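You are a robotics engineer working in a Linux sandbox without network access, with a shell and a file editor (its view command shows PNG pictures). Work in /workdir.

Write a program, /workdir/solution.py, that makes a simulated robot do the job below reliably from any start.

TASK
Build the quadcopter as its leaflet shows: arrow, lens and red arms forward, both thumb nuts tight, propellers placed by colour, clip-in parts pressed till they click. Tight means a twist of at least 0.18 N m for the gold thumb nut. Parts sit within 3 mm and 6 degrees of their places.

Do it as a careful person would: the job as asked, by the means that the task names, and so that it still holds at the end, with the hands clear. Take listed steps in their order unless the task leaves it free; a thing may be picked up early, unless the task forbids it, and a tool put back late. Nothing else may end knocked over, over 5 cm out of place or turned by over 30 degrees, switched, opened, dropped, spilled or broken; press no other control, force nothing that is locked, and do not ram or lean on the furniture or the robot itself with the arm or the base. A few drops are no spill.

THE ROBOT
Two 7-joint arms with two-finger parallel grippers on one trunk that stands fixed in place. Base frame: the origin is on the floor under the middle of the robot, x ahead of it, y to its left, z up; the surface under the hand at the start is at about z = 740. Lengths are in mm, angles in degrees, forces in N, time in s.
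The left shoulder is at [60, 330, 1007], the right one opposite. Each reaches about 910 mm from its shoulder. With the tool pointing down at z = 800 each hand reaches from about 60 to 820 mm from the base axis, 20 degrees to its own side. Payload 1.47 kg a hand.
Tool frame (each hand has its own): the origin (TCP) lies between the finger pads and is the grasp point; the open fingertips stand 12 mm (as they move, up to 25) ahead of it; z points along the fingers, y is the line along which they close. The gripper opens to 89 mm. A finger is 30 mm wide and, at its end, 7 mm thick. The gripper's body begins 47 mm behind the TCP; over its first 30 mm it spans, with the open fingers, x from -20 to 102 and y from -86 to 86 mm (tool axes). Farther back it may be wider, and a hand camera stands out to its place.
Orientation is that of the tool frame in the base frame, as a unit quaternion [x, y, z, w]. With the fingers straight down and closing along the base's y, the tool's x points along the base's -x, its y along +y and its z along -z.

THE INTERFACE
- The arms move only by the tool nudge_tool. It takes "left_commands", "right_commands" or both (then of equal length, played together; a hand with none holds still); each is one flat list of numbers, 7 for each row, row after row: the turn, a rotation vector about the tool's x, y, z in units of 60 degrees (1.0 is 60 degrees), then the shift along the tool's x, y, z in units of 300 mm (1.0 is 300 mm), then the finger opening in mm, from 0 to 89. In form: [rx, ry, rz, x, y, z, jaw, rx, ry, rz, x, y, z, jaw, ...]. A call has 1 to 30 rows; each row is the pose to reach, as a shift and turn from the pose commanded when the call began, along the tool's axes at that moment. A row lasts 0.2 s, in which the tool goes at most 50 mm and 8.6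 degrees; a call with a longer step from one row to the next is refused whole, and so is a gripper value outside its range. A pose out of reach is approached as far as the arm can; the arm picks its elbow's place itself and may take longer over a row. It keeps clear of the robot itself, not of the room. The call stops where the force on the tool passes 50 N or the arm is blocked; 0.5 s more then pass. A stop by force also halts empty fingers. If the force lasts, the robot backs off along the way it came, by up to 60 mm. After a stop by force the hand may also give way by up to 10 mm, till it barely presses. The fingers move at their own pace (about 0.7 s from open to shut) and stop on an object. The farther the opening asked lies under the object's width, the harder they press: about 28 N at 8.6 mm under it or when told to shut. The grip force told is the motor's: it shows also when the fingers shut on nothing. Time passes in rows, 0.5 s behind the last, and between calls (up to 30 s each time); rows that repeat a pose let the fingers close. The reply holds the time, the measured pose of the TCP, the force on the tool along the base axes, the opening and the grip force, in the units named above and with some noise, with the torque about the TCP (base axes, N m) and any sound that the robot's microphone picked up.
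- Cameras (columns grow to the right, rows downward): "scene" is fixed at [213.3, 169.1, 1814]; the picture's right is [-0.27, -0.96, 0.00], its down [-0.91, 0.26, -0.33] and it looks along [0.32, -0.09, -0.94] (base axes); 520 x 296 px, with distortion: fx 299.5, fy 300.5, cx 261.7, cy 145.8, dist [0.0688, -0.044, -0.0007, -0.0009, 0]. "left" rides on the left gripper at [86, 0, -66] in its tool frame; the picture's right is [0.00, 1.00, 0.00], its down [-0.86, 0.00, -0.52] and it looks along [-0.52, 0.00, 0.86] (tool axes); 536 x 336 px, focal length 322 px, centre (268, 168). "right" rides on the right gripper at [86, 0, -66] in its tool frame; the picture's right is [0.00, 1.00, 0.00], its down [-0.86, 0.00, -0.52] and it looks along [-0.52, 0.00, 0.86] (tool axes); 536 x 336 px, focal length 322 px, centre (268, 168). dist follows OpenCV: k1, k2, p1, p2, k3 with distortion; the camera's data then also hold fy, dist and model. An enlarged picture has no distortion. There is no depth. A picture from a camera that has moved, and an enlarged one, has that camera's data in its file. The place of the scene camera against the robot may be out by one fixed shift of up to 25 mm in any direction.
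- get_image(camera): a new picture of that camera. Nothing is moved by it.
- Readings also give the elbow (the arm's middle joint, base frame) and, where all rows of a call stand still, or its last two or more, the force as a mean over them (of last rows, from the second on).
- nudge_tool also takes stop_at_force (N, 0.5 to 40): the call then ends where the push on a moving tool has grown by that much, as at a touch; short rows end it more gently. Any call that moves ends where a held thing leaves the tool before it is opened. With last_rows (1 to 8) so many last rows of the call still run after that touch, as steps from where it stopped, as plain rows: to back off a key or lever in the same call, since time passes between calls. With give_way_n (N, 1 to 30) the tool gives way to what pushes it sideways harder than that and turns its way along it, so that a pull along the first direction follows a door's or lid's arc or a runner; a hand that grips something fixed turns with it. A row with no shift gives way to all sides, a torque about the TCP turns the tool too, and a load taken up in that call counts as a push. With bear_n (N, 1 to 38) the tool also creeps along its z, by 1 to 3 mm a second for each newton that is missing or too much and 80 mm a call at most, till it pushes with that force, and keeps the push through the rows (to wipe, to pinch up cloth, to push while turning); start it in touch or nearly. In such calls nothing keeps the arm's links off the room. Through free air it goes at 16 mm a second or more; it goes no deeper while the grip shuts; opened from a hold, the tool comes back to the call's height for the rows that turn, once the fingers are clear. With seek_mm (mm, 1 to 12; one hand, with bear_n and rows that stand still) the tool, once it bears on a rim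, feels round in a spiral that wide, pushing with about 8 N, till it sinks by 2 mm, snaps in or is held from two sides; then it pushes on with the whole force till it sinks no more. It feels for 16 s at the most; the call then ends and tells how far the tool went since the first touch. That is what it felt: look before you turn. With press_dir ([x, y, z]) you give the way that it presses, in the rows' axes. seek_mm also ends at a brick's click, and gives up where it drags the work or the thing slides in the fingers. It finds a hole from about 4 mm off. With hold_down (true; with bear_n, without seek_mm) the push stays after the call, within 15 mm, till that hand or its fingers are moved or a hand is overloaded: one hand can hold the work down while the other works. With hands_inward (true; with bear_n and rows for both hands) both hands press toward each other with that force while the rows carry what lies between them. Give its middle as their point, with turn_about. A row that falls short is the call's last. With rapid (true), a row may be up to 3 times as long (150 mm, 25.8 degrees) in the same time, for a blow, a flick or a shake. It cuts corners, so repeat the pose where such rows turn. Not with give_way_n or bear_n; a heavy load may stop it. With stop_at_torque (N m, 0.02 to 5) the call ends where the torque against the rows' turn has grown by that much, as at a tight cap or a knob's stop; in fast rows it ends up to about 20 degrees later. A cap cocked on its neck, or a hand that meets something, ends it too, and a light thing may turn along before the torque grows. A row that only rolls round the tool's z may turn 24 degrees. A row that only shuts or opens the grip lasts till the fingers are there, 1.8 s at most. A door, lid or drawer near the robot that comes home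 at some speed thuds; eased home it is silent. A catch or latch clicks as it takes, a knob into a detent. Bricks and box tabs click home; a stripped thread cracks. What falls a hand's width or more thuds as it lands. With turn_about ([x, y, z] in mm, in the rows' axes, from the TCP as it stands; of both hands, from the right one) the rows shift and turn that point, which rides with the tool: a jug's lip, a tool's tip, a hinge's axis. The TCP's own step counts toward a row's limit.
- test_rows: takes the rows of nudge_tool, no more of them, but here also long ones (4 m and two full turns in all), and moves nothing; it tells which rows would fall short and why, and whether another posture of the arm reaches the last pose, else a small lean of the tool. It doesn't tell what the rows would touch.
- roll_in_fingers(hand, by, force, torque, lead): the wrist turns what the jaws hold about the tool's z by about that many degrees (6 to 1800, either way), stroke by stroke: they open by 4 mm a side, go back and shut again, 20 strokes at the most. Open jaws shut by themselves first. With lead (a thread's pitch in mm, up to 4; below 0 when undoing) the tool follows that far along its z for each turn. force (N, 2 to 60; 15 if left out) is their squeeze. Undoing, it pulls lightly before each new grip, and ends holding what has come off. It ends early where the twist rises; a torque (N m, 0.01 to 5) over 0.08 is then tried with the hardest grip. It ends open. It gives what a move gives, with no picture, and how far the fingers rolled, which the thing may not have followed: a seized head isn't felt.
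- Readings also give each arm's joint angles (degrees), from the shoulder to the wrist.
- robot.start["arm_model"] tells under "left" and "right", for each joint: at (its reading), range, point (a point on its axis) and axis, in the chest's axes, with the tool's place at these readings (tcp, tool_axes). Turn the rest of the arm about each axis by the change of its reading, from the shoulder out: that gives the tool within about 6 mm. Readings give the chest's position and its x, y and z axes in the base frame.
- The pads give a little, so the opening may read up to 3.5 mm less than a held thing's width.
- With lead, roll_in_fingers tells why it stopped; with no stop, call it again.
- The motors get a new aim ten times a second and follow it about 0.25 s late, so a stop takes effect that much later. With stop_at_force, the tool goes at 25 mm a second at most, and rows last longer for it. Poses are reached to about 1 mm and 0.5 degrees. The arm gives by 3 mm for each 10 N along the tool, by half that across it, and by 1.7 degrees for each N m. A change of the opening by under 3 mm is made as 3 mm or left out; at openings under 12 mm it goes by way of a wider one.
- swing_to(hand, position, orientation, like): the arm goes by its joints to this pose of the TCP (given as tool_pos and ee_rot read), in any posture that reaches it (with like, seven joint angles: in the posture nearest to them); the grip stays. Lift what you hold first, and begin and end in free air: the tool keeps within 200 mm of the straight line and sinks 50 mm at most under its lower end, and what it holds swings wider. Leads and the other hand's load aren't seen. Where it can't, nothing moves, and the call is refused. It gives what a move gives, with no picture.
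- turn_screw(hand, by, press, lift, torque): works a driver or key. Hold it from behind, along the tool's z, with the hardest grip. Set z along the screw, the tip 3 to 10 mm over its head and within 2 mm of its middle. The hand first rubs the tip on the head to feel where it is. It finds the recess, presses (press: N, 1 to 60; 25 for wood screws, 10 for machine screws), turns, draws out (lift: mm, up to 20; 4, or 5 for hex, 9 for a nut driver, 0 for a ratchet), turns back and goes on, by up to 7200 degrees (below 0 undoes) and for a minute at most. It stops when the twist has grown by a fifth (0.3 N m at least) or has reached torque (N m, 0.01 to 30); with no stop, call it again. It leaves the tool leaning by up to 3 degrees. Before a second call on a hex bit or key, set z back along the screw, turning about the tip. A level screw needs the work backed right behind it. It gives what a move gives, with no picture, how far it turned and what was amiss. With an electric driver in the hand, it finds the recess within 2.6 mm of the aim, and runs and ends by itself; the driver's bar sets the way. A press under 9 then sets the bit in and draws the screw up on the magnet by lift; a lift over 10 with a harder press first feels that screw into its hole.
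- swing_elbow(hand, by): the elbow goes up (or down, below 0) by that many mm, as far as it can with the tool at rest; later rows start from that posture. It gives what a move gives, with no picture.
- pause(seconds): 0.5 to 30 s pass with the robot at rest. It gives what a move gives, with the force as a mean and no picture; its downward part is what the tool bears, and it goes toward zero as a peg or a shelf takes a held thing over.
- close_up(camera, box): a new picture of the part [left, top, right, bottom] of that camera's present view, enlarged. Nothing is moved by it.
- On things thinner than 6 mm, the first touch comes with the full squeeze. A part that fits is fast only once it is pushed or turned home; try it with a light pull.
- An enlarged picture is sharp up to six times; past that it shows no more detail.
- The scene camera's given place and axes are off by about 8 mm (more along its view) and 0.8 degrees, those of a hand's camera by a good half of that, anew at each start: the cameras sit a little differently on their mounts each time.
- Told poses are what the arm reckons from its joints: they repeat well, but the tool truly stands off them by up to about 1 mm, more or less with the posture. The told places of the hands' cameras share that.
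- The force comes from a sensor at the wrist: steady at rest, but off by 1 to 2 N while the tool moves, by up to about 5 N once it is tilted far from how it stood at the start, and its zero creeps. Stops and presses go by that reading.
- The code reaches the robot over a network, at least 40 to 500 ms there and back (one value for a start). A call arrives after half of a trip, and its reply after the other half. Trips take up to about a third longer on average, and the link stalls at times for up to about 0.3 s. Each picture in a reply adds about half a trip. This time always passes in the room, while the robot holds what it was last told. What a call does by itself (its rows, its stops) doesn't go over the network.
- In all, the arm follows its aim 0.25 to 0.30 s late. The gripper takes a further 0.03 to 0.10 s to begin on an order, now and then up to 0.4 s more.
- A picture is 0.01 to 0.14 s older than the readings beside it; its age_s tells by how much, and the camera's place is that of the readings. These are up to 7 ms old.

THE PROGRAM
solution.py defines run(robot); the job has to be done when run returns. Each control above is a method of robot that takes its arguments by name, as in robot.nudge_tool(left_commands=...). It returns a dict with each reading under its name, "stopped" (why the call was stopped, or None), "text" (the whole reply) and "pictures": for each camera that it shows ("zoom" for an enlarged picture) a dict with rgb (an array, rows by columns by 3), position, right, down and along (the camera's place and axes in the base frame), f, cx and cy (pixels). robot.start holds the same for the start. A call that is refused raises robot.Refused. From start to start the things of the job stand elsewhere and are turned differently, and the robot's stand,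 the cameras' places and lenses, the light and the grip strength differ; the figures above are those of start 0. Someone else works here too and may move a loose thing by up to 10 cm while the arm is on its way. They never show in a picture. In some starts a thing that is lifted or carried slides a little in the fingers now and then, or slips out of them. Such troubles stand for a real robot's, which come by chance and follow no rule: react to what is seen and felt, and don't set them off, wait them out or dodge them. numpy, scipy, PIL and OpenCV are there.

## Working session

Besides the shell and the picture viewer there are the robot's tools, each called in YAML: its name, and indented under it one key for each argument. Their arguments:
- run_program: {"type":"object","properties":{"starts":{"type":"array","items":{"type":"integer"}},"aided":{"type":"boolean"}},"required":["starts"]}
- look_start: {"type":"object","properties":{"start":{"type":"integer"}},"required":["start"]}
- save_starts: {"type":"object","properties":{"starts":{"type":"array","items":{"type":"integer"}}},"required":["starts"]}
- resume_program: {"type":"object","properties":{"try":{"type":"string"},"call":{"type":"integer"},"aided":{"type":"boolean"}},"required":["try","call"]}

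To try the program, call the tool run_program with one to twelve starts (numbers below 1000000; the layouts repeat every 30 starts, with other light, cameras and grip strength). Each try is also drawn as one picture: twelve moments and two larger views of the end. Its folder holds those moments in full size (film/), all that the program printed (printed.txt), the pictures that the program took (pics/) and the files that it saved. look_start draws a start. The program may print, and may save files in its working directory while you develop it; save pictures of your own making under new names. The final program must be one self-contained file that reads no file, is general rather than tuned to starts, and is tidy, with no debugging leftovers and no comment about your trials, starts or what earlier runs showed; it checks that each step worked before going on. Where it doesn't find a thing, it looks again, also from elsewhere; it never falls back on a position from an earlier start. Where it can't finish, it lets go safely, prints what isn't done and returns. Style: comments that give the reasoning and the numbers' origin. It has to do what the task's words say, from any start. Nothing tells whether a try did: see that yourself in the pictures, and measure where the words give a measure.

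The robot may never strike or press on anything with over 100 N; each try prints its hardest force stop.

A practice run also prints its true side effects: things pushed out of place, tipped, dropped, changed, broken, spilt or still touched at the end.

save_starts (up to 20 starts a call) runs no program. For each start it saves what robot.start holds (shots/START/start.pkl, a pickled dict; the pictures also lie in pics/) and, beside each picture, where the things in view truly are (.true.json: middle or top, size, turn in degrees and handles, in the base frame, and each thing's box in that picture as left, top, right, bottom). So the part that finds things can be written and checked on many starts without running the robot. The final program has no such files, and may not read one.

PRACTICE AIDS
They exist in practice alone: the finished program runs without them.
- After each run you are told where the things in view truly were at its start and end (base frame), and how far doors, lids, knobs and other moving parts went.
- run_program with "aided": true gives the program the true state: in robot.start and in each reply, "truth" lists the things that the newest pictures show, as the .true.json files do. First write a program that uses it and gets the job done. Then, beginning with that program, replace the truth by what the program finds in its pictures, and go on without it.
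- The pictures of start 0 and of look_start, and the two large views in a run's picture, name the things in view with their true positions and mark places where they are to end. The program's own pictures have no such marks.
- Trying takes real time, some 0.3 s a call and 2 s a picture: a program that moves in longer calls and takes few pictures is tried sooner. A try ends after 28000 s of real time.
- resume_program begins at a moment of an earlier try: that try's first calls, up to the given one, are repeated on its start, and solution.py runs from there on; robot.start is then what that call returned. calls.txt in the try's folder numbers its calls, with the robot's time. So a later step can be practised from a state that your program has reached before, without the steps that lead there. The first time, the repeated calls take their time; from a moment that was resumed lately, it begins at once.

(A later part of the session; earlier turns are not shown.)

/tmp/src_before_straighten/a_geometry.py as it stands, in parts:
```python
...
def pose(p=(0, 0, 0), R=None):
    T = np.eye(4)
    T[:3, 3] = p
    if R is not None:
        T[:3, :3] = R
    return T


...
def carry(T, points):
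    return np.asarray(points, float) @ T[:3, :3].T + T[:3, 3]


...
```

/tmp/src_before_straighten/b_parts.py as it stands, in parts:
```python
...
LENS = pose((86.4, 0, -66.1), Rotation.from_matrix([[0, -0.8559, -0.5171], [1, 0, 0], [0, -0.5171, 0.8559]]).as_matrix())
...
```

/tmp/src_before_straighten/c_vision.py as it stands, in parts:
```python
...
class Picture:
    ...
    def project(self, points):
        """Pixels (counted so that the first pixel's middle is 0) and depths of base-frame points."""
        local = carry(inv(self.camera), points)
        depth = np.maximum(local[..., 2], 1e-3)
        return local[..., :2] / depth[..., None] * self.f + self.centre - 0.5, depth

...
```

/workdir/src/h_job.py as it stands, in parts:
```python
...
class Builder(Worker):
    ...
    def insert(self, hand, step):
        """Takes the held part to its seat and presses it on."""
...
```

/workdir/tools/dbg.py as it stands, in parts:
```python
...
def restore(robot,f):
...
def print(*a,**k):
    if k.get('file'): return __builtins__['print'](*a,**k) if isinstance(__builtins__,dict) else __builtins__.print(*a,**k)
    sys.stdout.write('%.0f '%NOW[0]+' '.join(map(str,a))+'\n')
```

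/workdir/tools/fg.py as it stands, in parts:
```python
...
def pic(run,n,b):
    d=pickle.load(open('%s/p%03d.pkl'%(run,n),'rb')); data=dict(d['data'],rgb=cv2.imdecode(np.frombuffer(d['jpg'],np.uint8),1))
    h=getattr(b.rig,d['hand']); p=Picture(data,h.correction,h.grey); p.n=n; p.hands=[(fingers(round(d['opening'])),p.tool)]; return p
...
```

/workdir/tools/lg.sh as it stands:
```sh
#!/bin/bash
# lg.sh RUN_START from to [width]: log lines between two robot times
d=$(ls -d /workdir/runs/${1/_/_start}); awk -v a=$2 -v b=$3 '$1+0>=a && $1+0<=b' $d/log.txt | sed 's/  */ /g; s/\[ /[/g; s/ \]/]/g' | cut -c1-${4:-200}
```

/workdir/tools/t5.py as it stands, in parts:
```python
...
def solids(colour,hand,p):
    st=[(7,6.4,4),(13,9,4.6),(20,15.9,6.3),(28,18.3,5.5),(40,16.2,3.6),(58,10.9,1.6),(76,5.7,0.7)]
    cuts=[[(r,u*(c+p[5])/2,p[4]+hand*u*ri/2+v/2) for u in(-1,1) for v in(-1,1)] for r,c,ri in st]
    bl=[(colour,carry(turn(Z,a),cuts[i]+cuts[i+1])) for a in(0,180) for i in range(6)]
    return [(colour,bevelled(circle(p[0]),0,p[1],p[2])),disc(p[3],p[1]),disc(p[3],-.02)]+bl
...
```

```bash
cd /workdir; bash tools/lg.sh 037_254 360 515 170 | grep -v "fit \(red\|white\) arm"; echo ------; bash tools/lg.sh 037_265 1005 1028 200 | head -30
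```

```text
 365 #218 nudge_tool stopped in row 3 (left hand): the held thing left the tool; the commanded pose is now the measured one F [-1.3 -1.5 0.4] open 17.7
 367 TROUBLE the top plate slipped out of the fingers in put_down 
 367 empty_hands() #219
 368 look_again() #220
 387 fit quad [60, 57] 0.52/984 d[-0.5 -0.4 1.] r[0.1 0. -0.1] 
 387 fit orange propeller [62, 59, 60] 0.93/897 d[-0.4 -0.2 0.3] r[-0.1 0. -0.1] 
 387 fit orange propeller [61, 60, 62] 0.93/925 d[-0.5 -0.5 -1.1] r[-1.1 1.9 -0.5] 
 387 fit green propeller [62, 60] 0.95/624 d[0.4 0.2 -0.1] r[1.2 0.1 -0.2] 
 387 fit green propeller [60, 61, 62] 0.91/829 d[0.1 -0.1 -0.1] r[0.6 1. -0.] 
 387 fit battery [61, 60] 0.24/101 d[1. 0.1 0.7] r[-0.1 -1. -0.] 
 387 fit thumb nut [59, 62, 60] 0.98/312 d[-0.3 0.2 0.3] r[1.3 1.2 -0.2] 
 387 fit thumb nut [62, 59] 0.90/173 d[0.2 0.1 1.] r[0.6 -0.6 -0.1] 
 387 fit nose camera [59, 60, 62] 0.94/318 d[-0.1 -0.1 0.8] r[0.2 -0.3 -0.1] 
 387 fit GPS mast [62] 0.98/242 d[-0.6 0.1 0.] r[0.2 0.2 0.1] 
 387 stock [57, 58, 59, 60, 61, 62] orange propeller [668. -198. 760.]; orange propeller [517. -201. 764.]; green propeller [618. -199. 761.]; green propeller [568. -200.
 387 mount(top plate) #233
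 387 locate(top plate@[409.4 321.4 740.7] y120 t0, left) #233
 394 fit top plate [63, 64] 0.83/1263 d[-0.2 0.3 -0.4] r[0.4 -0.2 0.2] 
 394 take(Pick(left w41 mid[0. 0. 9.] lean1 inpart0 roll31 spare8 cost1.0), [2]) #238
 394 grip(Pick(left w41 mid[0. 0. 9.] lean1 inpart0 roll31 spare8 cost1.0), [2]) #238
 397 fit top plate [65] 0.78/611 d[-0.3 -0.8 0.4] r[-0.4 -0. -0.1] 
 397 fit top plate [63, 64, 65] 0.80/1841 d[0.2 0.6 -0.5] r[0.1 0.2 0.] 
 401 from_under(top plate@[409.4 321.2 740.2] y120 t0, left) -> None 
 404 fit top plate [66] 0.81/435 d[-0.2 -0.9 0.3] r[-0.1 -0.3 0.3] 
 404 insert(left, top plate) #246
 408 fit top plate [67] 0.86/426 d[-0. 0. 0.] r[0. 0.1 0.] 
 408 fit quad [67] 0.66/72 d[0.6 0. 0.2] r[-0. 0. 0.1] 
 408 fit hub plate [67] 0.62/68 d[0.5 -0. -0.] r[0. 0. 0.2] 
 417 PUSH -0.2:1 -0.4:2 -0.5:6 -0.6:8 -0.6:10 -0.6:8 
 420 fit quad [68] 0.84/747 d[0.2 0.1 0.6] r[0.2 0.1 -0.1] 
 420 fit top plate [68] 0.93/651 d[0. 0. -0.1] r[0.1 0. -0.1] 
 420 straighten() #260
 428 fit quad [69, 70] 0.69/1621 d[-0.3 0.6 1.7] r[0.2 0.1 0.] 
 428 ASKEW front right arm -0.0
 428 ASKEW front left arm 0.0
 428 ASKEW rear left arm 0.9
 428 ASKEW rear right arm -0.1
 428 mount(front thumb nut) #264
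 428 locate(thumb nut@[741.6 -144.3 748.1] y1 t1, right) #264
 438 fit thumb nut [71, 72] 0.84/176 d[0.4 -0.3 -1.1] r[0.1 -0.5 -0.4] 
 438 recognise thumb nut ('0.84/175', '[741.9 -144.6 746.9] y2 t1')
 438 take(Pick(right w26 mid[0. 0. 16.9] lean1 inpart0 roll0 spare8 cost0.7), [2]) #269
 438 grip(Pick(right w26 mid[0. 0. 16.9] lean1 inpart0 roll0 spare8 cost0.7), [2]) #269
 442 fit thumb nut [73] 0.94/100 d[0.2 -0.2 -0.1] r[-0.2 -0.3 0.1] 
 442 fit thumb nut [71, 72, 73] 0.88/281 d[-0. 0. -0.] r[-0.1 -0.1 0.5] 
 446 from_under(thumb nut@[742.1 -144.8 746.8] y1 t1, right) -> None 
 450 fit thumb nut [74] 0.13/10 d[-0.4 -0.1 0.5] r[0. -0.2 -0.] 
 450 insert(right, front thumb nut) #277
 454 fit thumb nut [75] 0.91/69 d[-0.1 0. 0.1] r[0. -0.1 -0.] 
 454 fit quad [75] 0.79/771 d[0.3 -0.7 0.1] r[0. 0.2 -0.3] 
 454 fit hub plate [75] 0.71/350 d[-0.1 0. -0.1] r[0. -0. -0.] 
 455 TROUBLE something is in the way of the front thumb nut in insert 
 455 empty_hands() #281
 456 put_down(right, [390. -340. 738.9] y-30 t0) #282
 466 look_again() #287
 488 fit quad [79, 76] 0.68/1318 d[-0.6 -0.3 1.3] r[0.1 0. 0.2] 
 488 fit orange propeller [81, 78, 79] 0.92/837 d[-0.1 -0.3 0.3] r[0.2 0.1 -0.] 
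 488 fit orange propeller [79, 80, 81] 0.94/935 d[-0.8 -0.5 -1.3] r[-0.5 2. -0.5] 
 488 fit green propeller [81, 79] 0.98/641 d[0.4 0.1 -0.2] r[0.7 0.3 -0.1] 
 488 fit green propeller [79, 80, 81] 0.93/843 d[0.1 -0.2 -0.3] r[-0.3 1.1 0.] 
 488 fit battery [80, 79] 0.79/328 d[-0.1 -0. -0.5] r[-1. 0.3 -0.2] 
 488 fit thumb nut [81, 78] 0.92/174 d[0.3 -0. 0.7] r[0.9 -1. -0.2] 
 488 fit thumb nut [80, 79] 0.99/171 d[-4.9 -2.2 1.3] r[2. -1.8 -0.1] 
 488 fit nose camera [78, 79, 81] 0.98/358 d[-0.1 0.1 0.2] r[1.2 -0.4 -0.6] 
 488 fit GPS mast [81] 0.99/245 d[-0.5 0.1 0.4] r[0.2 0.3 0.3] 
 488 stock [76, 77, 78, 79, 80, 81] orange propeller [668. -198. 760.]; orange propeller [517. -201. 764.]; green propeller [618. -199. 761.]; green propeller [568. -200.
 488 mount(front thumb nut) #302
 488 locate(thumb nut@[389.7 -340.1 738.2] y-30 t0, right) #302
 495 fit thumb nut [82, 83] 0.91/192 d[-4.9 -2.4 0.9] r[-0.1 0.3 -1.3] 
 495 recognise thumb nut ('0.86/181', '[384.2 -339.7 739.2] y0 t0')
 495 take(Pick(right w26 mid[0. 0. 16.9] lean0 inpart0 roll0 spare8 cost0.3), [2]) #306
 495 grip(Pick(right w26 mid[0. 0. 16.9] lean0 inpart0 roll0 spare8 cost0.3), [2]) #306
 499 fit thumb nut [84] 0.92/98 d[-0. 0.1 -0.1] r[-0.1 0.3 0.1] 
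 499 fit thumb nut [82, 83, 84] 0.91/286 d[0.1 -0. -0.] r[0.3 -0.4 -0.4] 
 503 from_under(thumb nut@[384.3 -339.7 739.1] y-32 t0, right) -> None 
 506 fit thumb nut [85] 0.08/7 d[-0.2 0.1 0.1] r[0. 0.1 0.] 
 506 insert(right, front thumb nut) #314
 510 fit thumb nut [86] 0.75/64 d[0.1 0. 0.] r[0. -0.3 -0.] 
 510 fit quad [86] 0.83/610 d[0.5 -0.3 0.] r[0. 0.2 -0.1] 
 510 fit hub plate [86] 0.88/148 d[-0.1 0.2 -0.] r[-0.1 0. 0.1] 
 512 TROUBLE something is in the way of the front thumb nut in insert 
 512 empty_hands() #318
 513 put_down(right, [390. -340. 738.9] y-30 t0) #319
------
1012 fit nose camera [114, 115] 0.84/235 d[-0.4 0.5 0.4] r[0.7 0.8 -0.] 
1012 recognise nose camera ('0.84/236', '[872.8 -332.6 739.8] y-150 t1')
1012 relay(nose camera@[872.8 -332.6 739.8] y-150 t1) -> Pick(right w32 mid[0. 5. 20.5] lean30 inpart30 roll36 spare8 cost3.5) 
1012 take(Pick(right w32 mid[0. 5. 20.5] lean30 inpart30 roll36 spare8 cost3.5), [2]) #458
1012 grip(Pick(right w32 mid[0. 5. 20.5] lean30 inpart30 roll36 spare8 cost3.5), [2]) #458
1020 fit nose camera [116] 0.99/121 d[0.1 -0.2 0.8] r[-0.3 0.2 -0.2] 
1020 fit nose camera [114, 115, 116] 0.89/356 d[-0.2 0.1 -0.7] r[0.2 0.2 0.2] 
1024 from_under -> None 
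1027 fit nose camera [117] 0.94/88 d[-0.7 0.3 -0.5] r[-0.2 -0.3 -0.2] 
1027 put_down(right, [394.3 -237.5 739.5] y120 t0) #468
1027 TROUBLE the right arm found no way in put_down 
1027 empty_hands() #468
1027 put_down(right, [394.3 -237.5 739.5] y120 t0) #468
1027 TROUBLE the right arm found no way in put_down 
1027 empty_hands() #468
1027 put_down(right, [394.3 -237.5 739.5] y120 t0) #468
1027 TROUBLE the right arm found no way in put_down 
1027 empty_hands() #468
1027 put_down(right, [394.3 -237.5 739.5] y120 t0) #468
1027 TROUBLE the right arm found no way in put_down 
1027 empty_hands() #468
1027 put_down(right, [394.3 -237.5 739.5] y120 t0) #468
1027 TROUBLE the right arm found no way in put_down 
1027 empty_hands() #468
1027 put_down(right, [394.3 -237.5 739.5] y120 t0) #468
1027 TROUBLE the right arm found no way in put_down 
1027 empty_hands() #468
1027 put_down(right, [394.3 -237.5 739.5] y120 t0) #468
1027 TROUBLE the right arm found no way in put_down 
1027 empty_hands() #468
```

```bash
cd /workdir; for s in 254 265 223 225; do echo "== $s"; grep -h "ASKEW\|turn_back\|straighten(\|tighten(\|TURNED" runs/037_start$s/log.txt | sed 's/  */ /g; s/front right arm/fR/; s/front left arm/fL/; s/rear left arm/rL/; s/rear right arm/rR/; s/ASKEW //' | awk '{ if ($0 ~ /turn_back/) printf "\n  TB "; else if ($0 ~ /straighten/) printf "\n STR(%s) ", $1; else if ($0 ~ /tighten/) printf "\n T "; else if ($0 ~ /TURNED/) printf "{%s} ", $0; else printf "%s%s ", $2, $3 }'; echo; done
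```

```text
== 254

 STR(420) fR-0.0 fL0.0 rL0.9 rR-0.1 
== 265

 STR(464) fR0.3 fL0.1 rL-0.3 rR-0.6 
 T 
 STR(694) fR-0.9 fL-1.3 rL-0.9 rR-0.7 
 T 
 STR(907) fR0.3 fL-0.9 rL1.9 rR1.1 
== 223

 STR(449) fR1.4 fL0.1 rL0.0 rR1.0 
 T 
 STR(691) fR1.4 fL0.3 rL-0.5 rR2.8 
  TB { 726 TURNED F [-0.1 -0.6 0.2] torque [0.07, 0.16, 0.02] short 0.7} fR0.8 fL-0.2 rL-0.1 rR0.8 
 T 
 STR(977) fR1.0 fL0.2 rL0.8 rR-0.2 
 STR(1708) fR1.2 fL-0.2 rL1.0 rR0.1 
== 225

 STR(454) fR-0.3 fL-0.8 rL0.3 rR-0.1 
 T 
 STR(679) fR-3.2 fL-4.2 rL-0.2 rR-1.0 
  TB { 707 TURNED F [-0.3 0.6 0. ] torque [0.01, 0.02, -0.48] short 0.8} fR-3.1 fL-3.5 rL-1.4 rR-0.8 
  TB { 749 TURNED F [-1.2 3. 0.6] torque [-0.1, 0.01, -0.63] short 1.0} fR-3.2 fL-0.8 rL-3.2 rR-1.3 
  TB { 791 TURNED F [-1.2 -0.2 -0.1] torque [-0.14, -0.05, -0.5] short 1.2} fR-3.1 fL-0.9 rL-4.5 rR-2.4 
  TB { 836 TURNED F [-0.8 -1.2 -0.1] torque [-0.04, 0.04, 0.02] short 0.4} fR-3.4 fL-1.1 rL0.6 rR-2.9 
  TB { 880 TURNED F [-1.6 -1.2 0.2] torque [-0.14, -0.1, -0.7] short 0.6} fR-3.0 fL-0.6 rL0.2 rR-3.3 
  TB { 924 TURNED F [ 0.1 0. -0.4] torque [0.0, 0.03, 0.0] short 0.5} fR-3.1 fL-0.7 rL0.4 rR-0.5 
  TB { 966 TURNED F [ 0.3 -2. 0. ] torque [-0.1, -0.03, -0.69] short 0.7} fR0.1 fL-0.6 rL-0.1 rR-0.4 
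 T 
 STR(1203) fR0.1 fL-0.8 rL-1.0 rR-0.9 
 STR(1652) fR0.4 fL-0.7 rL-0.2 rR-1.9 
```

```bash
cd /workdir; python3 tools/vf.py 037_254 73 74 75 86 -s 1.3; sed -n 276,284p runs/037_start254/calls.txt; grep -n "#27[7-9]\|#28[01]" runs/037_start254/log.txt | cut -c1-300; ls runs/037_start254/film | head -20
```

```text
276 449.8 s nudge_tool
277 449.9 s close_up
278 452.5 s swing_to
279 453.6 s nudge_tool
280 453.7 s get_image
281 455.3 s nudge_tool
282 456.3 s nudge_tool
283 458.1 s swing_to
284 459.4 s nudge_tool
176: 450  insert(right, front thumb nut) #277
181: 455 empty_hands() #281
00_0s.png
01_41s.png
02_98s.png
03_140s.png
04_197s.png
05_250s.png
06_347s.png
07_433s.png
08_599s.png
09_824s.png
10_916s.png
11_1064s.png
```

View /workdir/view/m.png

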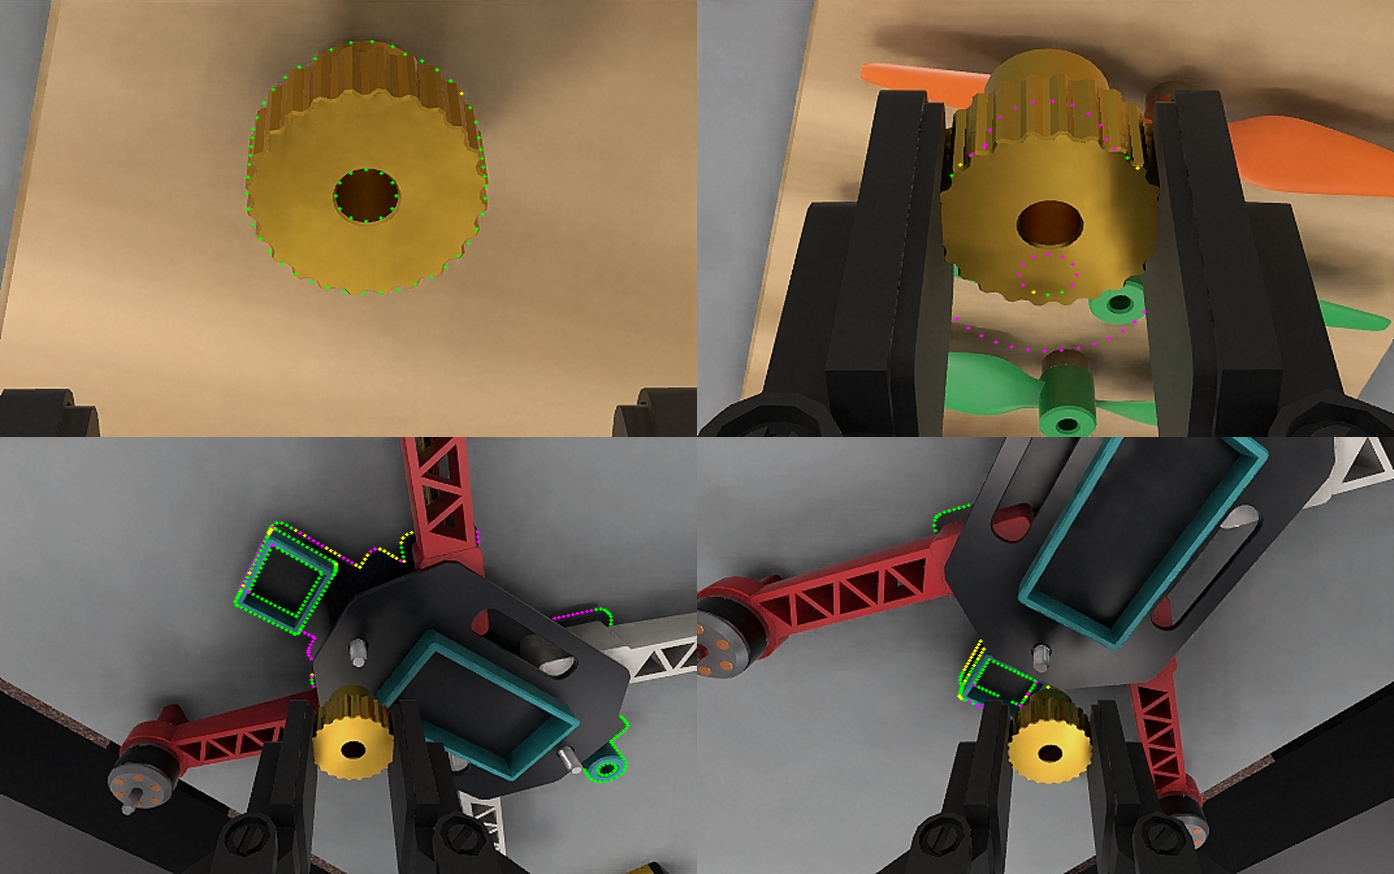

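```bash
cd /workdir; grep -h "calibrate" runs/037_start254/log.txt runs/037_start265/log.txt runs/037_start22[35]/log.txt runs/036_start2*/log.txt| sed 's/  */ /g' | cut -c1-170; bash tools/lg.sh 037_254 60 345 150 | grep -v "stock\|recognise\|from_under\|grip(" | head -75
```

```text
 41 calibrate [7, 8, 9, 10, 11] d[ -1.2 0.2 -18. ] r[-0.3 0. 0.1] [674.7 151.9 738.6] y26 t0 (5,)
 57 calibrate [12, 13, 14, 15, 16] d[ 1.8 -3.6 0.4] r[ 0.3 0.1 -0.2] [674.7 152. 739.5] y27 t0 (5,)
 38 calibrate [7, 8, 9, 10, 11] d[-1.1 2.5 10.9] r[-0.4 -0.2 0.5] [484.6 -97.6 739.6] y-91 t0 (5,)
 55 calibrate [12, 13, 14, 15, 16] d[2.5 4.2 6. ] r[-0.1 -0.2 -0.3] [485.2 -97.3 739.3] y-91 t0 (5,)
 43 calibrate [7, 8, 9, 10, 11] d[-0.1 -5.5 1.8] r[ 0.2 -0.1 0.3] [605.9 101.2 738.9] y97 t0 (5,)
 62 calibrate [12, 13, 14, 15, 16] d[-3.1 -2.9 -7.7] r[-0.5 -0.3 -0. ] [605.6 101. 739.8] y97 t0 (5,)
 41 calibrate [7, 8, 9, 10, 11] d[-2.2 3.7 3.9] r[-0.4 -0.3 0.3] [671.7 151.5 739.2] y6 t0 (5,)
 59 calibrate [12, 13, 14, 15, 16] d[ -0.2 -0.2 -10.2] r[-0. -0.4 -0.1] [670.8 150.8 739.3] y6 t0 (5,)
 41 calibrate [7, 8, 9, 10, 11] d[-4.3 2.6 -2.1] r[-0.7 -0.2 0.1] [537.8 -9.4 738.8] y88 t0 (5,)
 60 calibrate [12, 13, 14, 15, 16] d[-2.3 -2.7 1.7] r[ 0.2 -0.3 -0. ] [539.2 -10.2 740.1] y89 t0 (5,)
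 45 calibrate [7, 8, 9, 10, 11] d[-0.3 0.2 2.2] r[-0.2 -0.4 0.1] [586. 8.6 739.4] y-101 t0 (5,)
 65 calibrate [12, 13, 14, 15, 16] d[-2.7 -0.4 1. ] r[-0.6 -0.3 0.1] [585.5 8.7 738.6] y-101 t0 (5,)
 42 calibrate [7, 8, 9, 10, 11] d[0.2 0.7 5.7] r[-0. 0.3 -0. ] [645. 204.7 739.4] y157 t0 (5,)
 59 calibrate [12, 13, 14, 15, 16] d[0.3 1.1 3. ] r[-0.5 -0.1 0.3] [644.6 204.3 739.2] y156 t0 (5,)
 34 calibrate [7, 8, 9, 10, 11] d[ 1.2 -3.9 0.6] r[-0.4 -0.6 -0.4] [504.1 74.7 740. ] y-107 t0 (5,)
 49 calibrate [12, 13, 14, 15, 16] d[-5.6 -4. 5.3] r[-0.9 0.1 -0. ] [505. 74.4 740.3] y-107 t0 (5,)
 42 calibrate [7, 8, 9, 10, 11] d[-0.8 0.3 -1.7] r[0. 0.2 0. ] [415.2 -11.6 739. ] y-30 t0 (5,)
 60 calibrate [12, 13, 14, 15, 16] d[ 2.4 2.5 -1.3] r[-0.2 -0.1 -0.2] [415.2 -11.4 739.2] y-30 t0 (5,)
 39 calibrate [7, 8, 9, 10, 11] d[ 0.3 -1.9 -1.4] r[-0.2 -0.1 -0.3] [510.7 113.9 738.9] y-83 t0 (5,)
 56 calibrate [12, 13, 14, 15, 16] d[-2. 5.2 -4.7] r[-0.5 0.4 -0.1] [509.7 114.4 738.6] y-83 t0 (5,)
 49 calibrate [7, 8, 9, 10, 11] d[ 0.2 -3.7 0.4] r[-0. -0.7 -0.3] [675.6 151. 739.6] y26 t0 (5,)
 68 calibrate [12, 13, 14, 15, 16] d[-1.8 -0.6 9.1] r[-0.2 -0. -0.3] [676.5 151.2 739.3] y26 t0 (5,)
 36 calibrate [7, 8, 9, 10, 11] d[-0.6 -4.3 -6.3] r[-0.2 -0.1 0.1] [485.6 -96. 739.2] y-91 t0 (5,)
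 53 calibrate [12, 13, 14, 15, 16] d[-2.4 0.2 0.1] r[-0.5 -0.1 0.1] [485.4 -95.8 739. ] y-91 t0 (5,)
 94 fit battery [17, 18] 0.83/425 d[1.4 -0.6 -0.2] r[-0.2 -1.1 0.2] 
 94 any_pick(battery@[527.8 -24.5 739.9] y90 t0) -> Pick(right w34 mid[0. 0. 17.] lean0 inpart0 roll-33 spare8 cost0.7) 
 94 take(Pick(right w34 mid[0. 0. 17.] lean0 inpart0 roll-33 spare8 cost0.7), [2]) #39
 101 fit battery [19] 0.91/244 d[-0.5 -0.5 -0.] r[-0.9 -0. -0.3] 
 101 fit battery [17, 18, 19] 0.84/650 d[0.6 0.3 -0.1] r[0.3 -1. 0.1] 
 109 fit battery [20] 0.13/27 d[-0.2 -0.5 0.] r[-0.3 0.1 -0.3] 
 109 put_down(right, [390. -240. 739.3] y90 t0) #48
 119 take(Pick(left w80 mid[0. 0. 10.3] lean0 inpart0 roll-47 spare8 cost1.7), [0]) #53
 126 fit hub plate [21] 0.82/755 d[0.5 -0.6 0.2] r[0.1 0. -0.] 
 133 fit hub plate [22] 0.88/342 d[-0.3 -0.8 -0.6] r[-0.2 0.1 0.2] 
 133 put_down(left, [420. 20. 739.1] y15 t0) #63
 146 fit quad [23] 0.67/822 d[-0.4 1.3 0.7] r[0.1 0.1 0.2] 
 146 mount(flight controller) #71
 146 locate(flight controller@[771.3 -375.7 742.3] y-176 t0, right) #71
 156 fit flight controller [24, 25] 0.95/344 d[-0.8 -0.1 -3.1] r[-0.8 0.2 -0.3] 
 156 fit flight controller [24, 25] 0.95/364 d[0. -0. -0.] r[-0. -0. 0.] 
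 156 fit flight controller [24, 25] 0.25/84 d[-0.1 -0.4 1.3] r[-2.2 0.8 0.1] 
 156 fit flight controller [24, 25] 0.67/256 d[0. 0. -0.1] r[0.2 -0.4 0.] 
 156 fit flight controller [24, 25] 0.25/84 d[0.4 -0.1 1.3] r[-0.8 -2.2 0.1] 
 156 fit flight controller [24, 25] 0.67/257 d[-0. -0.1 -0.1] r[-0.5 -0.1 0.] 
 156 fit flight controller [24, 25] 0.25/84 d[0.1 0.4 1.3] r[2.2 -0.8 0.1] 
 156 fit flight controller [24, 25] 0.67/256 d[-0. 0. -0.1] r[-0. 0. -0.] 
 156 fit flight controller [24, 25] 0.25/84 d[-0.4 0.1 1.3] r[0.8 2.2 0.1] 
 156 take(Pick(right w32 mid[0. 0. 11.] lean1 inpart0 roll8 spare8 cost1.3), [2]) #76
 160 fit flight controller [26] 1.00/190 d[0. 0.2 0.3] r[0.2 0.3 -0.2] 
 160 fit flight controller [24, 25, 26] 0.95/545 d[0.1 -0.2 -0.2] r[-0.5 -0.4 -0.] 
 168 fit flight controller [27] 0.02/2 d[0. 0.1 0.1] r[-0. 0. -0.] 
 168 insert(right, flight controller) #84
 174 fit flight controller [28] 0.97/88 d[-0.1 0.1 0.] r[-0. 0.2 0.] 
 174 fit quad [28] 0.92/855 d[-0.6 -0.6 -0.4] r[-0. 0.1 -0.4] 
 174 fit hub plate [28] 0.92/853 d[-0. 0. -0.] r[-0. 0. -0.] 
 185 #96 nudge_tool heard: snap F [-2.6 -2.9 15.3] open 32.0
 186 PUSH 1.8:1 1.6:4 1.3:6 1.3:8 1.5:11 1.4:13 1.2:14 0.2:16 0.2:10 CLICK
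 190 mount(front right arm) #100
 190 locate(red arm@[413.6 239.9 734.7] y-147 t6, left) #100
 200 fit red arm [29, 30] 0.93/896 d[-0.5 0. -0.] r[0. 0.2 0.2] 
 200 take(Pick(left w18 mid[-16. 0. 27.] lean5 inpart0 roll43 spare8 cost0.6), [2]) #105
 203 fit red arm [31] 0.92/411 d[-0.7 0.1 0.3] r[0. -0.1 -0.1] 
 203 fit red arm [29, 30, 31] 0.91/1282 d[0.6 -0.1 -0.3] r[-0. 0.1 0.] 
 211 fit red arm [32] 0.99/142 d[-0.5 0.1 0.2] r[-0.2 -0.1 0.2] 
 211 insert(left, front right arm) #113
 215 fit red arm [33] 0.98/141 d[-0.7 0.2 -0.] r[0.1 0.6 0.1] 
 215 fit quad [33] 0.83/529 d[0.6 -0.1 0.1] r[0.1 0.1 0.2] 
 215 fit hub plate [33] 0.88/465 d[-0. 0. -0.] r[0. 0. 0.] 
 224 PUSH 0.3:1 0.2:3 0.1:8 0.1:10 0.1:7 
 228 fit quad [34] 0.84/547 d[0.6 0.3 0.2] r[0. 0. -0.] 
 228 fit red arm [34] 0.89/414 d[0.4 -0.3 -0.5] r[-0.2 0.2 -0.1] 
 228 mount(front left arm) #126
 228 locate(red arm@[680.7 407.3 749.] y86 t4, left) #126
 234 fit red arm [35, 36] 0.78/701 d[-0.1 -3.8 -2.4] r[-3.6 1.2 0.] 
 234 take(Pick(left w18 mid[-16. 0. 27.] lean0 inpart0 roll81 spare8 cost0.9), [2]) #130
 237 fit red arm [37] 0.91/399 d[0.6 -0.2 0.2] r[-0.1 -0.2 -0.] 
 237 fit red arm [35, 36, 37] 0.81/1083 d[-0.4 0.2 -0.1] r[0.2 0.1 0.] 
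 244 fit red arm [38] 0.86/252 d[-0.2 -0.1 0.1] r[0.1 0.2 0.3] 
 244 insert(left, front left arm) #138
 251 fit red arm [39] 0.87/255 d[-0.1 -0.2 -0.1] r[-0. 0.1 0.2] 
 251 fit quad [39] 0.84/332 d[0.1 0.8 0.1] r[-0.1 0.1 -0.1] 
 251 fit hub plate [39] 0.84/333 d[0. -0. -0.] r[-0. 0. -0.] 
 260 PUSH 0.4:1 0.2:3 0.2:6 0.1:11 0.2:5 
 264 fit quad [40] 0.77/641 d[-0.2 -0. -0.5] r[0.1 0.1 0.1] 
 264 fit red arm [40] 0.86/385 d[-0.4 -0. 0.6] r[-0.2 0.5 -0.1] 
 264 mount(rear left arm) #151
 264 locate(white arm@[626.4 410.6 745.9] y86 t1, left) #151
 270 fit white arm [41, 42] 0.88/762 d[-0.1 -1.6 0.6] r[-0. 0.5 0.1] 
 270 take(Pick(left w18 mid[-16. 0. 27.] lean1 inpart0 roll80 spare8 cost0.9), [2]) #155
 274 fit white arm [43] 0.94/413 d[1.2 -0.2 0.9] r[-0.2 -0.6 -0.2] 
 274 fit white arm [41, 42, 43] 0.87/1149 d[-1. 0.2 -1.] r[0.2 0.4 0.1] 
 280 fit white arm [44] 0.78/222 d[-0.1 0. 0.1] r[0.4 0.3 0.2] 
 280 insert(left, rear left arm) #163
 286 fit white arm [45] 0.83/233 d[0.3 -0.3 0.1] r[-0.4 -0.2 -0.] 
 286 fit quad [45] 0.82/225 d[-0.4 -0.4 0.3] r[0.1 0. -0.1] 
 286 fit hub plate [45] 0.82/225 d[0. 0. 0.] r[0.1 0. 0.] 
 296 PUSH 0.4:1 0.3:3 0.2:7 0.2:8 0.2:12 0.3:6 
 300 fit quad [46] 0.75/543 d[0.4 0. 0.3] r[-0. 0.1 -0.1] 
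 300 fit white arm [46] 0.92/396 d[0.7 0.7 0.6] r[-0.1 0.5 0.5] 
```

```bash
cd /workdir; cat tools/fg.py tools/off.py; grep -n "class Picture" -A62 src/c_vision.py
```

```text
import sys; sys.path.insert(0,'/workdir/tools')
from off import *
def pic(run,n,b):
    d=pickle.load(open('%s/p%03d.pkl'%(run,n),'rb')); data=dict(d['data'],rgb=cv2.imdecode(np.frombuffer(d['jpg'],np.uint8),1))
    h=getattr(b.rig,d['hand']); p=Picture(data,h.correction,h.grey); p.n=n; p.hands=[(fingers(round(d['opening'])),p.tool)]; return p
if __name__=='__main__':
  ims=[]
  for f in sys.argv[1:]:
    f='/workdir/'+f; b=restore(None,f); run=os.path.dirname(f); P=[pic(run,n,b) for n in range(1,7)]
    b.bench.find_foreign(P); im=np.full((200,330,3),255,np.uint8); px=lambda p:(int(165-p[1]/5),int(200-p[0]/5))
    for p in b.bench.foreign: cv2.circle(im,px(p),0,(0,0,255),-1)
    site=b.planner.site(); site=b.bench.hub.T if site is None else site
    b.bench.kept_free=[(s.kind.shape,site@s.seats[0]) for s in STEPS]
    for s,T in b.bench.bodies()+b.bench.kept_free:
        for p in carry(T,s.probes): cv2.circle(im,px(p),0,(90,90,90),-1)
    n=[]
    for h in b.rig.hands:
        sp=b.planner.free_spots(h,RED_ARM); n.append(len(sp))
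        for p in sp: cv2.circle(im,px(p),15,(0,160,0),1)
    cv2.putText(im,run.split('start')[1]+str(n),(3,195),0,.45,(0,0,0)); im[:,-1]=0; im[-1]=0; ims.append(im)
  while len(ims)%5: ims.append(ims[0]*0)
  cv2.imwrite('/workdir/view/m.png',np.vstack([np.hstack(ims[i:i+5]) for i in range(0,len(ims),5)]))
# offline harness: exec solution (dev build) in a scratch dir
import os,sys,glob,subprocess
os.environ['OMP_NUM_THREADS']='1'
os.makedirs('/tmp/off',exist_ok=True); os.chdir('/tmp/off')
G={}
for f in sorted(glob.glob('/workdir/src/*.py'))+['/workdir/tools/dbg.py']:
    exec(compile(open(f).read(),f,'exec'),G)
G['print']=print
globals().update({k:v for k,v in G.items() if not k.startswith('__')})
45:class Picture:
46-    """A picture with the pose of its camera (axes: right, down, along)."""
47-
48-    def __init__(self, data, correction, grey):
49-        self.f, self.centre = data["f"], np.array([data["cx"], data["cy"]])
50-        axes = np.array([data["right"], data["down"], data["along"]]).T
51-        self.told = pose(data["position"], Rotation.from_matrix(axes).as_matrix())
52-        self.camera, self.tool = self.told @ correction, self.told @ inv(LENS)
53-        self.raw, self.size = data["rgb"], np.array(data["rgb"].shape[1::-1])
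54-        self.hands, self.blockers = [], []  # (shape, pose) of the fingers, and of all else that may hide a part
55-        self.balance(grey)
56-
57-    def balance(self, grey):
58-        self.rgb = self.raw.astype(np.float32) / np.float32(grey)
59-        self.smooth = cv2.GaussianBlur(self.rgb, (0, 0), 0.8)
60-        self.hsv = cv2.split(cv2.cvtColor(self.smooth, cv2.COLOR_RGB2HSV))
61-        self.maps = {}
62-
63-    def likeness(self, colour):
64-        if colour not in self.maps:
65-            like = LOOKS[colour](*self.hsv)
66-            if colour == "gold":  # a nut's flat faces can glare so that no colour is left in them
67-                like = np.maximum(like, ramp(self.raw[..., :2].min(2).astype(float), 240, 250))
68-            self.maps[colour] = like.astype(np.float32)
69-        return self.maps[colour]
70-
71-    def project(self, points):
72-        """Pixels (counted so that the first pixel's middle is 0) and depths of base-frame points."""
73-        local = carry(inv(self.camera), points)
74-        depth = np.maximum(local[..., 2], 1e-3)
75-        return local[..., :2] / depth[..., None] * self.f + self.centre - 0.5, depth
76-
77-    def rays(self, pixels):
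78-        flat = (np.asarray(pixels, float) + 0.5 - self.centre) / self.f
79-        return unit(np.concatenate([flat, np.ones_like(flat[..., :1])], -1)) @ self.camera[:3, :3].T
80-
81-    def on_level(self, pixels, z):
82-        rays, eye = self.rays(pixels), self.camera[:3, 3]
83-        return eye + rays * ((z - eye[2]) / rays[..., 2:])
84-
85-    def shows(self, pixels, margin=0):
86-        return np.all((pixels >= margin) & (pixels <= self.size - 1 - margin), axis=-1)
87-
88-
89-def sample(image, pixels):
90-    pixels = pixels.astype(np.float32)
91-    return cv2.remap(image, pixels[..., 0], pixels[..., 1], cv2.INTER_LINEAR, borderMode=cv2.BORDER_REPLICATE)
92-
93-
94-def in_line(other, shape, into, eye):
95-    """Whether the balls round two shapes overlap as seen from the eye; into leads to the other's frame."""
96-    sight, aside = shape.middle - eye, carry(inv(into), other.middle) - eye
97-    share = max(0, aside @ sight / (sight @ sight))
98-    return norm(aside - share * sight) < other.radius + share * shape.radius
99-
100-
101-def outline(shape, T, picture):
102-    """The points of a shape where the picture should show a change of colour.
103-
104-    These are the rims of its solids as seen from the camera. Two rays, just inside and just
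105-    outside each, tell whether it is in view and which colours meet there. White sides lie in
106-    shade and look like the bench, so of white solids the rims of the lit faces are taken.
107-    """
```

```bash
cd /workdir; cat > /tmp/fo.py <<'E'
import sys; sys.path.insert(0,'/workdir/tools')
from fg import *
ims=[]
for run,snap,ns in (('037_start254','s06_264',(74,27,32)),('037_start225',None,())):
    if not ns: continue
    b=restore(None,'/workdir/runs/%s/%s.pkl'%(run,snap))
    for h in b.rig.hands: print(h.name,'bias',h.bias, 'corr',h.correction[:3,3])
    for n in ns:
        p=pic('/workdir/runs/'+run,n,b); im=np.ascontiguousarray(p.raw[...,::-1]); im=cv2.resize(im,None,fx=1.3,fy=1.3)
        sh,T=p.hands[0]
        for c,pts in sh.solids[:1]+sh.solids[4:5]:
            px=p.project(carry(T,pts))[0]*1.3
            cv2.polylines(im,[cv2.convexHull(px.astype(np.int32))],True,(0,255,0),1)
        ims.append(im)
    for n in range(7,17):
        p=pic('/workdir/runs/'+run,n,b); print(n,round(p.f,1),p.centre,p.told[:3,3])
cv2.imwrite('/workdir/view/m.png',np.hstack(ims))
E
ls runs/037_start254/s*; python3 /tmp/fo.py; python3 - <<'E'
import pickle,glob,numpy as np
for f in sorted(glob.glob('/workdir/runs/03[67]_start*/s_hub*.pkl')):
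    s=pickle.load(open(f,'rb'))['start']
    print(f[14:26],[ (round(s['pictures'][h]['f'],1), np.round(np.array(s['pictures'][h]['position'])-s[h+'_tool_pos'],1).tolist()) for h in ('left','right')])
E
```

```text
runs/037_start254/s00_71.pkl
runs/037_start254/s01_100.pkl
runs/037_start254/s02_126.pkl
runs/037_start254/s03_151.pkl
runs/037_start254/s04_177.pkl
runs/037_start254/s05_203.pkl
runs/037_start254/s05_233.pkl
runs/037_start254/s06_264.pkl
runs/037_start254/s06_302.pkl
runs/037_start254/s06_339.pkl
runs/037_start254/s06_376.pkl
runs/037_start254/s06_413.pkl
runs/037_start254/s06_450.pkl
runs/037_start254/s06_487.pkl
runs/037_start254/s06_524.pkl
runs/037_start254/s06_561.pkl
runs/037_start254/s06_598.pkl
runs/037_start254/s06_635.pkl
runs/037_start254/s06_672.pkl
runs/037_start254/s_hub_35.pkl
runs/037_start254/s_look_220.pkl
runs/037_start254/s_look_287.pkl
runs/037_start254/s_look_324.pkl
runs/037_start254/s_look_361.pkl
runs/037_start254/s_look_398.pkl
runs/037_start254/s_look_435.pkl
runs/037_start254/s_look_472.pkl
runs/037_start254/s_look_509.pkl
runs/037_start254/s_look_546.pkl
runs/037_start254/s_look_583.pkl
runs/037_start254/s_look_620.pkl
runs/037_start254/s_look_657.pkl
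runs/037_start254/solution.py
left bias [ 1.1 -0.7  0.8] corr [ 1.8 -3.6  0.4]
right bias [ 4.6 -0.7 -5.1] corr [ -1.2   0.2 -18. ]
7 610.6 [288.9 210.7] [617.9 -74.2 989.8]
8 448.4 [286.8 213.3] [574.2  55.6 920.2]
9 461.9 [275.9 179.5] [693.8 192.2 987.5]
10 908.2 [263.8 197.6] [ 401.3  116.9 1085.5]
11 532.4 [235.7 216.8] [462.7 236.1 919.9]
12 663.0 [272.1 195.8] [ 601.    55.  1068.7]
13 321.7 [268. 168.] [716.4  58.5 944.5]
14 426.7 [265.3 180.6] [720.5 149.3 987.5]
15 857.7 [276.  181.3] [ 751.3  229.8 1168.7]
16 321.7 [268. 168.] [646.8 260.5 953.2]
036_start217 [(321.7, [-87.5, 0.7, 66.8]), (321.7, [-87.0, 0.5, 66.6])]
036_start218 [(321.7, [-85.7, -1.2, 66.8]), (321.7, [-85.9, -1.3, 66.8])]
036_start219 [(321.7, [-85.5, 0.7, 66.9]), (321.7, [-85.1, 0.4, 66.5])]
036_start219 [(321.7, [-85.5, 0.7, 66.9]), (321.7, [-85.1, 0.4, 66.5])]
036_start220 [(321.7, [-87.2, -0.5, 66.8]), (321.7, [-87.8, -0.6, 66.8])]
036_start221 [(321.7, [-87.5, 0.4, 66.5]), (321.7, [-87.4, 0.4, 66.7])]
036_start222 [(321.7, [-86.9, 0.9, 66.1]), (321.7, [-86.1, 0.8, 66.7])]
036_start224 [(321.7, [-85.7, -0.5, 66.8]), (321.7, [-85.5, -0.6, 66.8])]
036_start235 [(321.7, [-87.3, 0.7, 66.8]), (321.7, [-87.3, 0.7, 66.9])]
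037_start223 [(321.7, [-87.5, -0.4, 66.9]), (321.7, [-88.0, -0.1, 66.9])]
037_start225 [(321.7, [-86.0, -0.9, 66.8]), (321.7, [-85.8, -1.0, 66.5])]
037_start254 [(321.7, [-85.2, -0.8, 67.1]), (321.7, [-81.9, -0.7, 60.8])]
037_start265 [(321.7, [-87.7, -0.7, 67.0]), (321.7, [-87.7, -0.1, 66.9])]
```

View /workdir/view/m.png

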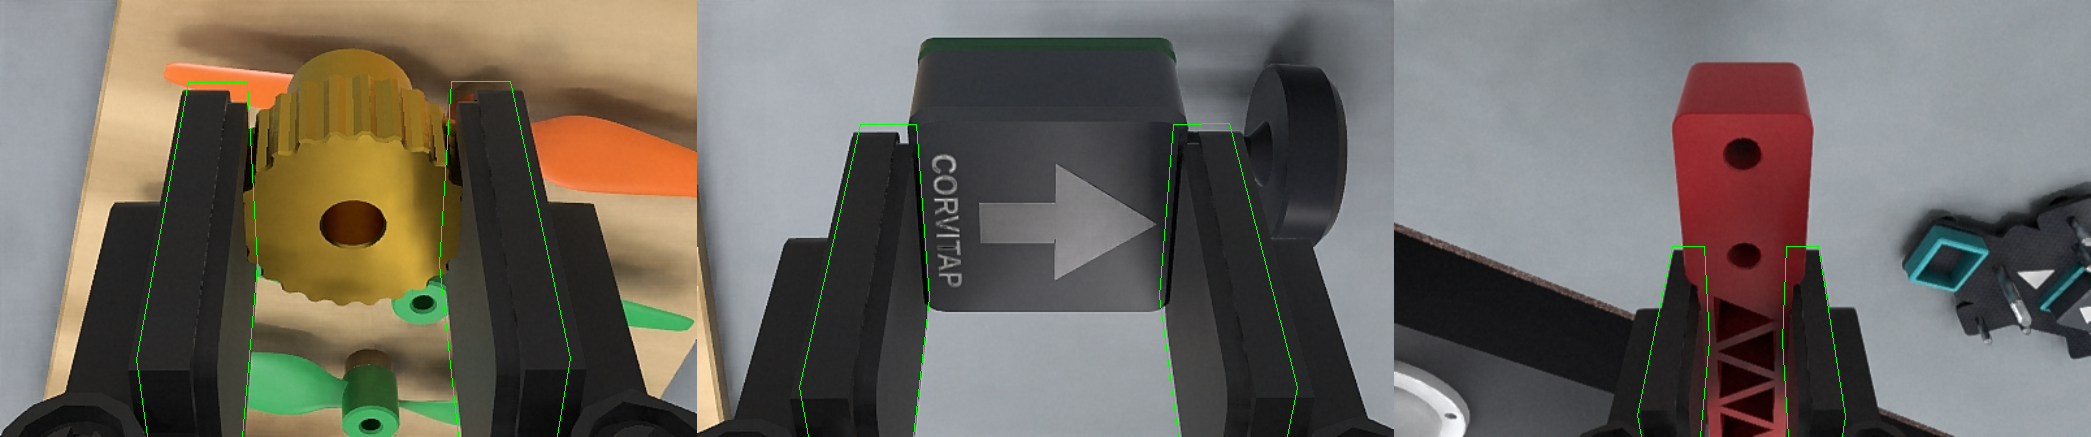

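```bash
cd /workdir; cat > /tmp/bs.py <<'E'
import sys; sys.path.insert(0,'/workdir/tools')
from off import *
seen={}
for f in sorted(glob.glob('/workdir/runs/0*_start*/s_hub*.pkl'))+sorted(glob.glob('/workdir/shots/*/start.pkl')):
    s=pickle.load(open(f,'rb')); s=s.get('start',s)
    key=f.split('/')[3].split('start')[-1]
    if key in seen: continue
    row=[]
    for h in ('left','right'):
        T=pose(s[h+'_tool_pos'],Rotation.from_quat(s[h+'_ee_rot']).as_matrix()); p=s['pictures'][h]
        row+=list(np.array(p['position'])-(T@LENS)[:3,3])+[p['along'][2]]
    seen[key]=row
A=np.array(list(seen.values())); np.set_printoptions(precision=2)
print(len(A)); print('mean',A.mean(0)); print('std',A.std(0))
z=np.r_[A[:,2],A[:,6]]; print(np.sort(z)[:14],np.sort(z)[-8:],np.median(z))
D=A[:,:3]-A[:,4:7]; print('diff std',np.median(abs(D),0)*1.48)
for k,r in seen.items():
    if min(r[2],r[6])<-0.1: print(k,np.round(r,1))
print(s['left_ee_rot'],s['left_tool_pos'],p['position'],p['along'])
E
python3 /tmp/bs.py; ls shots | wc -l
```

```text
117
mean [-0.07 -0.03  0.69 -0.86  0.06 -0.04  0.49 -0.86]
std [0.8  0.79 0.28 0.   1.1  0.85 0.91 0.  ]
[-6.4  -5.13 -3.   -1.47 -0.1   0.    0.    0.2   0.3   0.3   0.3   0.3   0.3   0.3 ] [1.   1.   1.03 1.07 1.07 1.07 1.07 1.1 ] 0.7000000000000455
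diff std [0.25 0.23 0.3 ]
254 [ 1.1 -0.7  0.8 -0.9  4.6 -0.7 -5.1 -0.9]
20 [ 0.6  1.1 -1.5 -0.9 -1.   1.   0.7 -0.9]
25 [ 0.7  0.8  0.9 -0.9  5.7  0.3 -6.4 -0.9]
34 [ 0.5 -1.3  0.6 -0.9  2.3 -1.5 -3.  -0.9]
[0.0, 1.0, 0.0, 0.0] [433.4, 162.3, 1064.5] [ 333.3 -196.5 1139.3] [ 0.52 -0.   -0.85]
40
```

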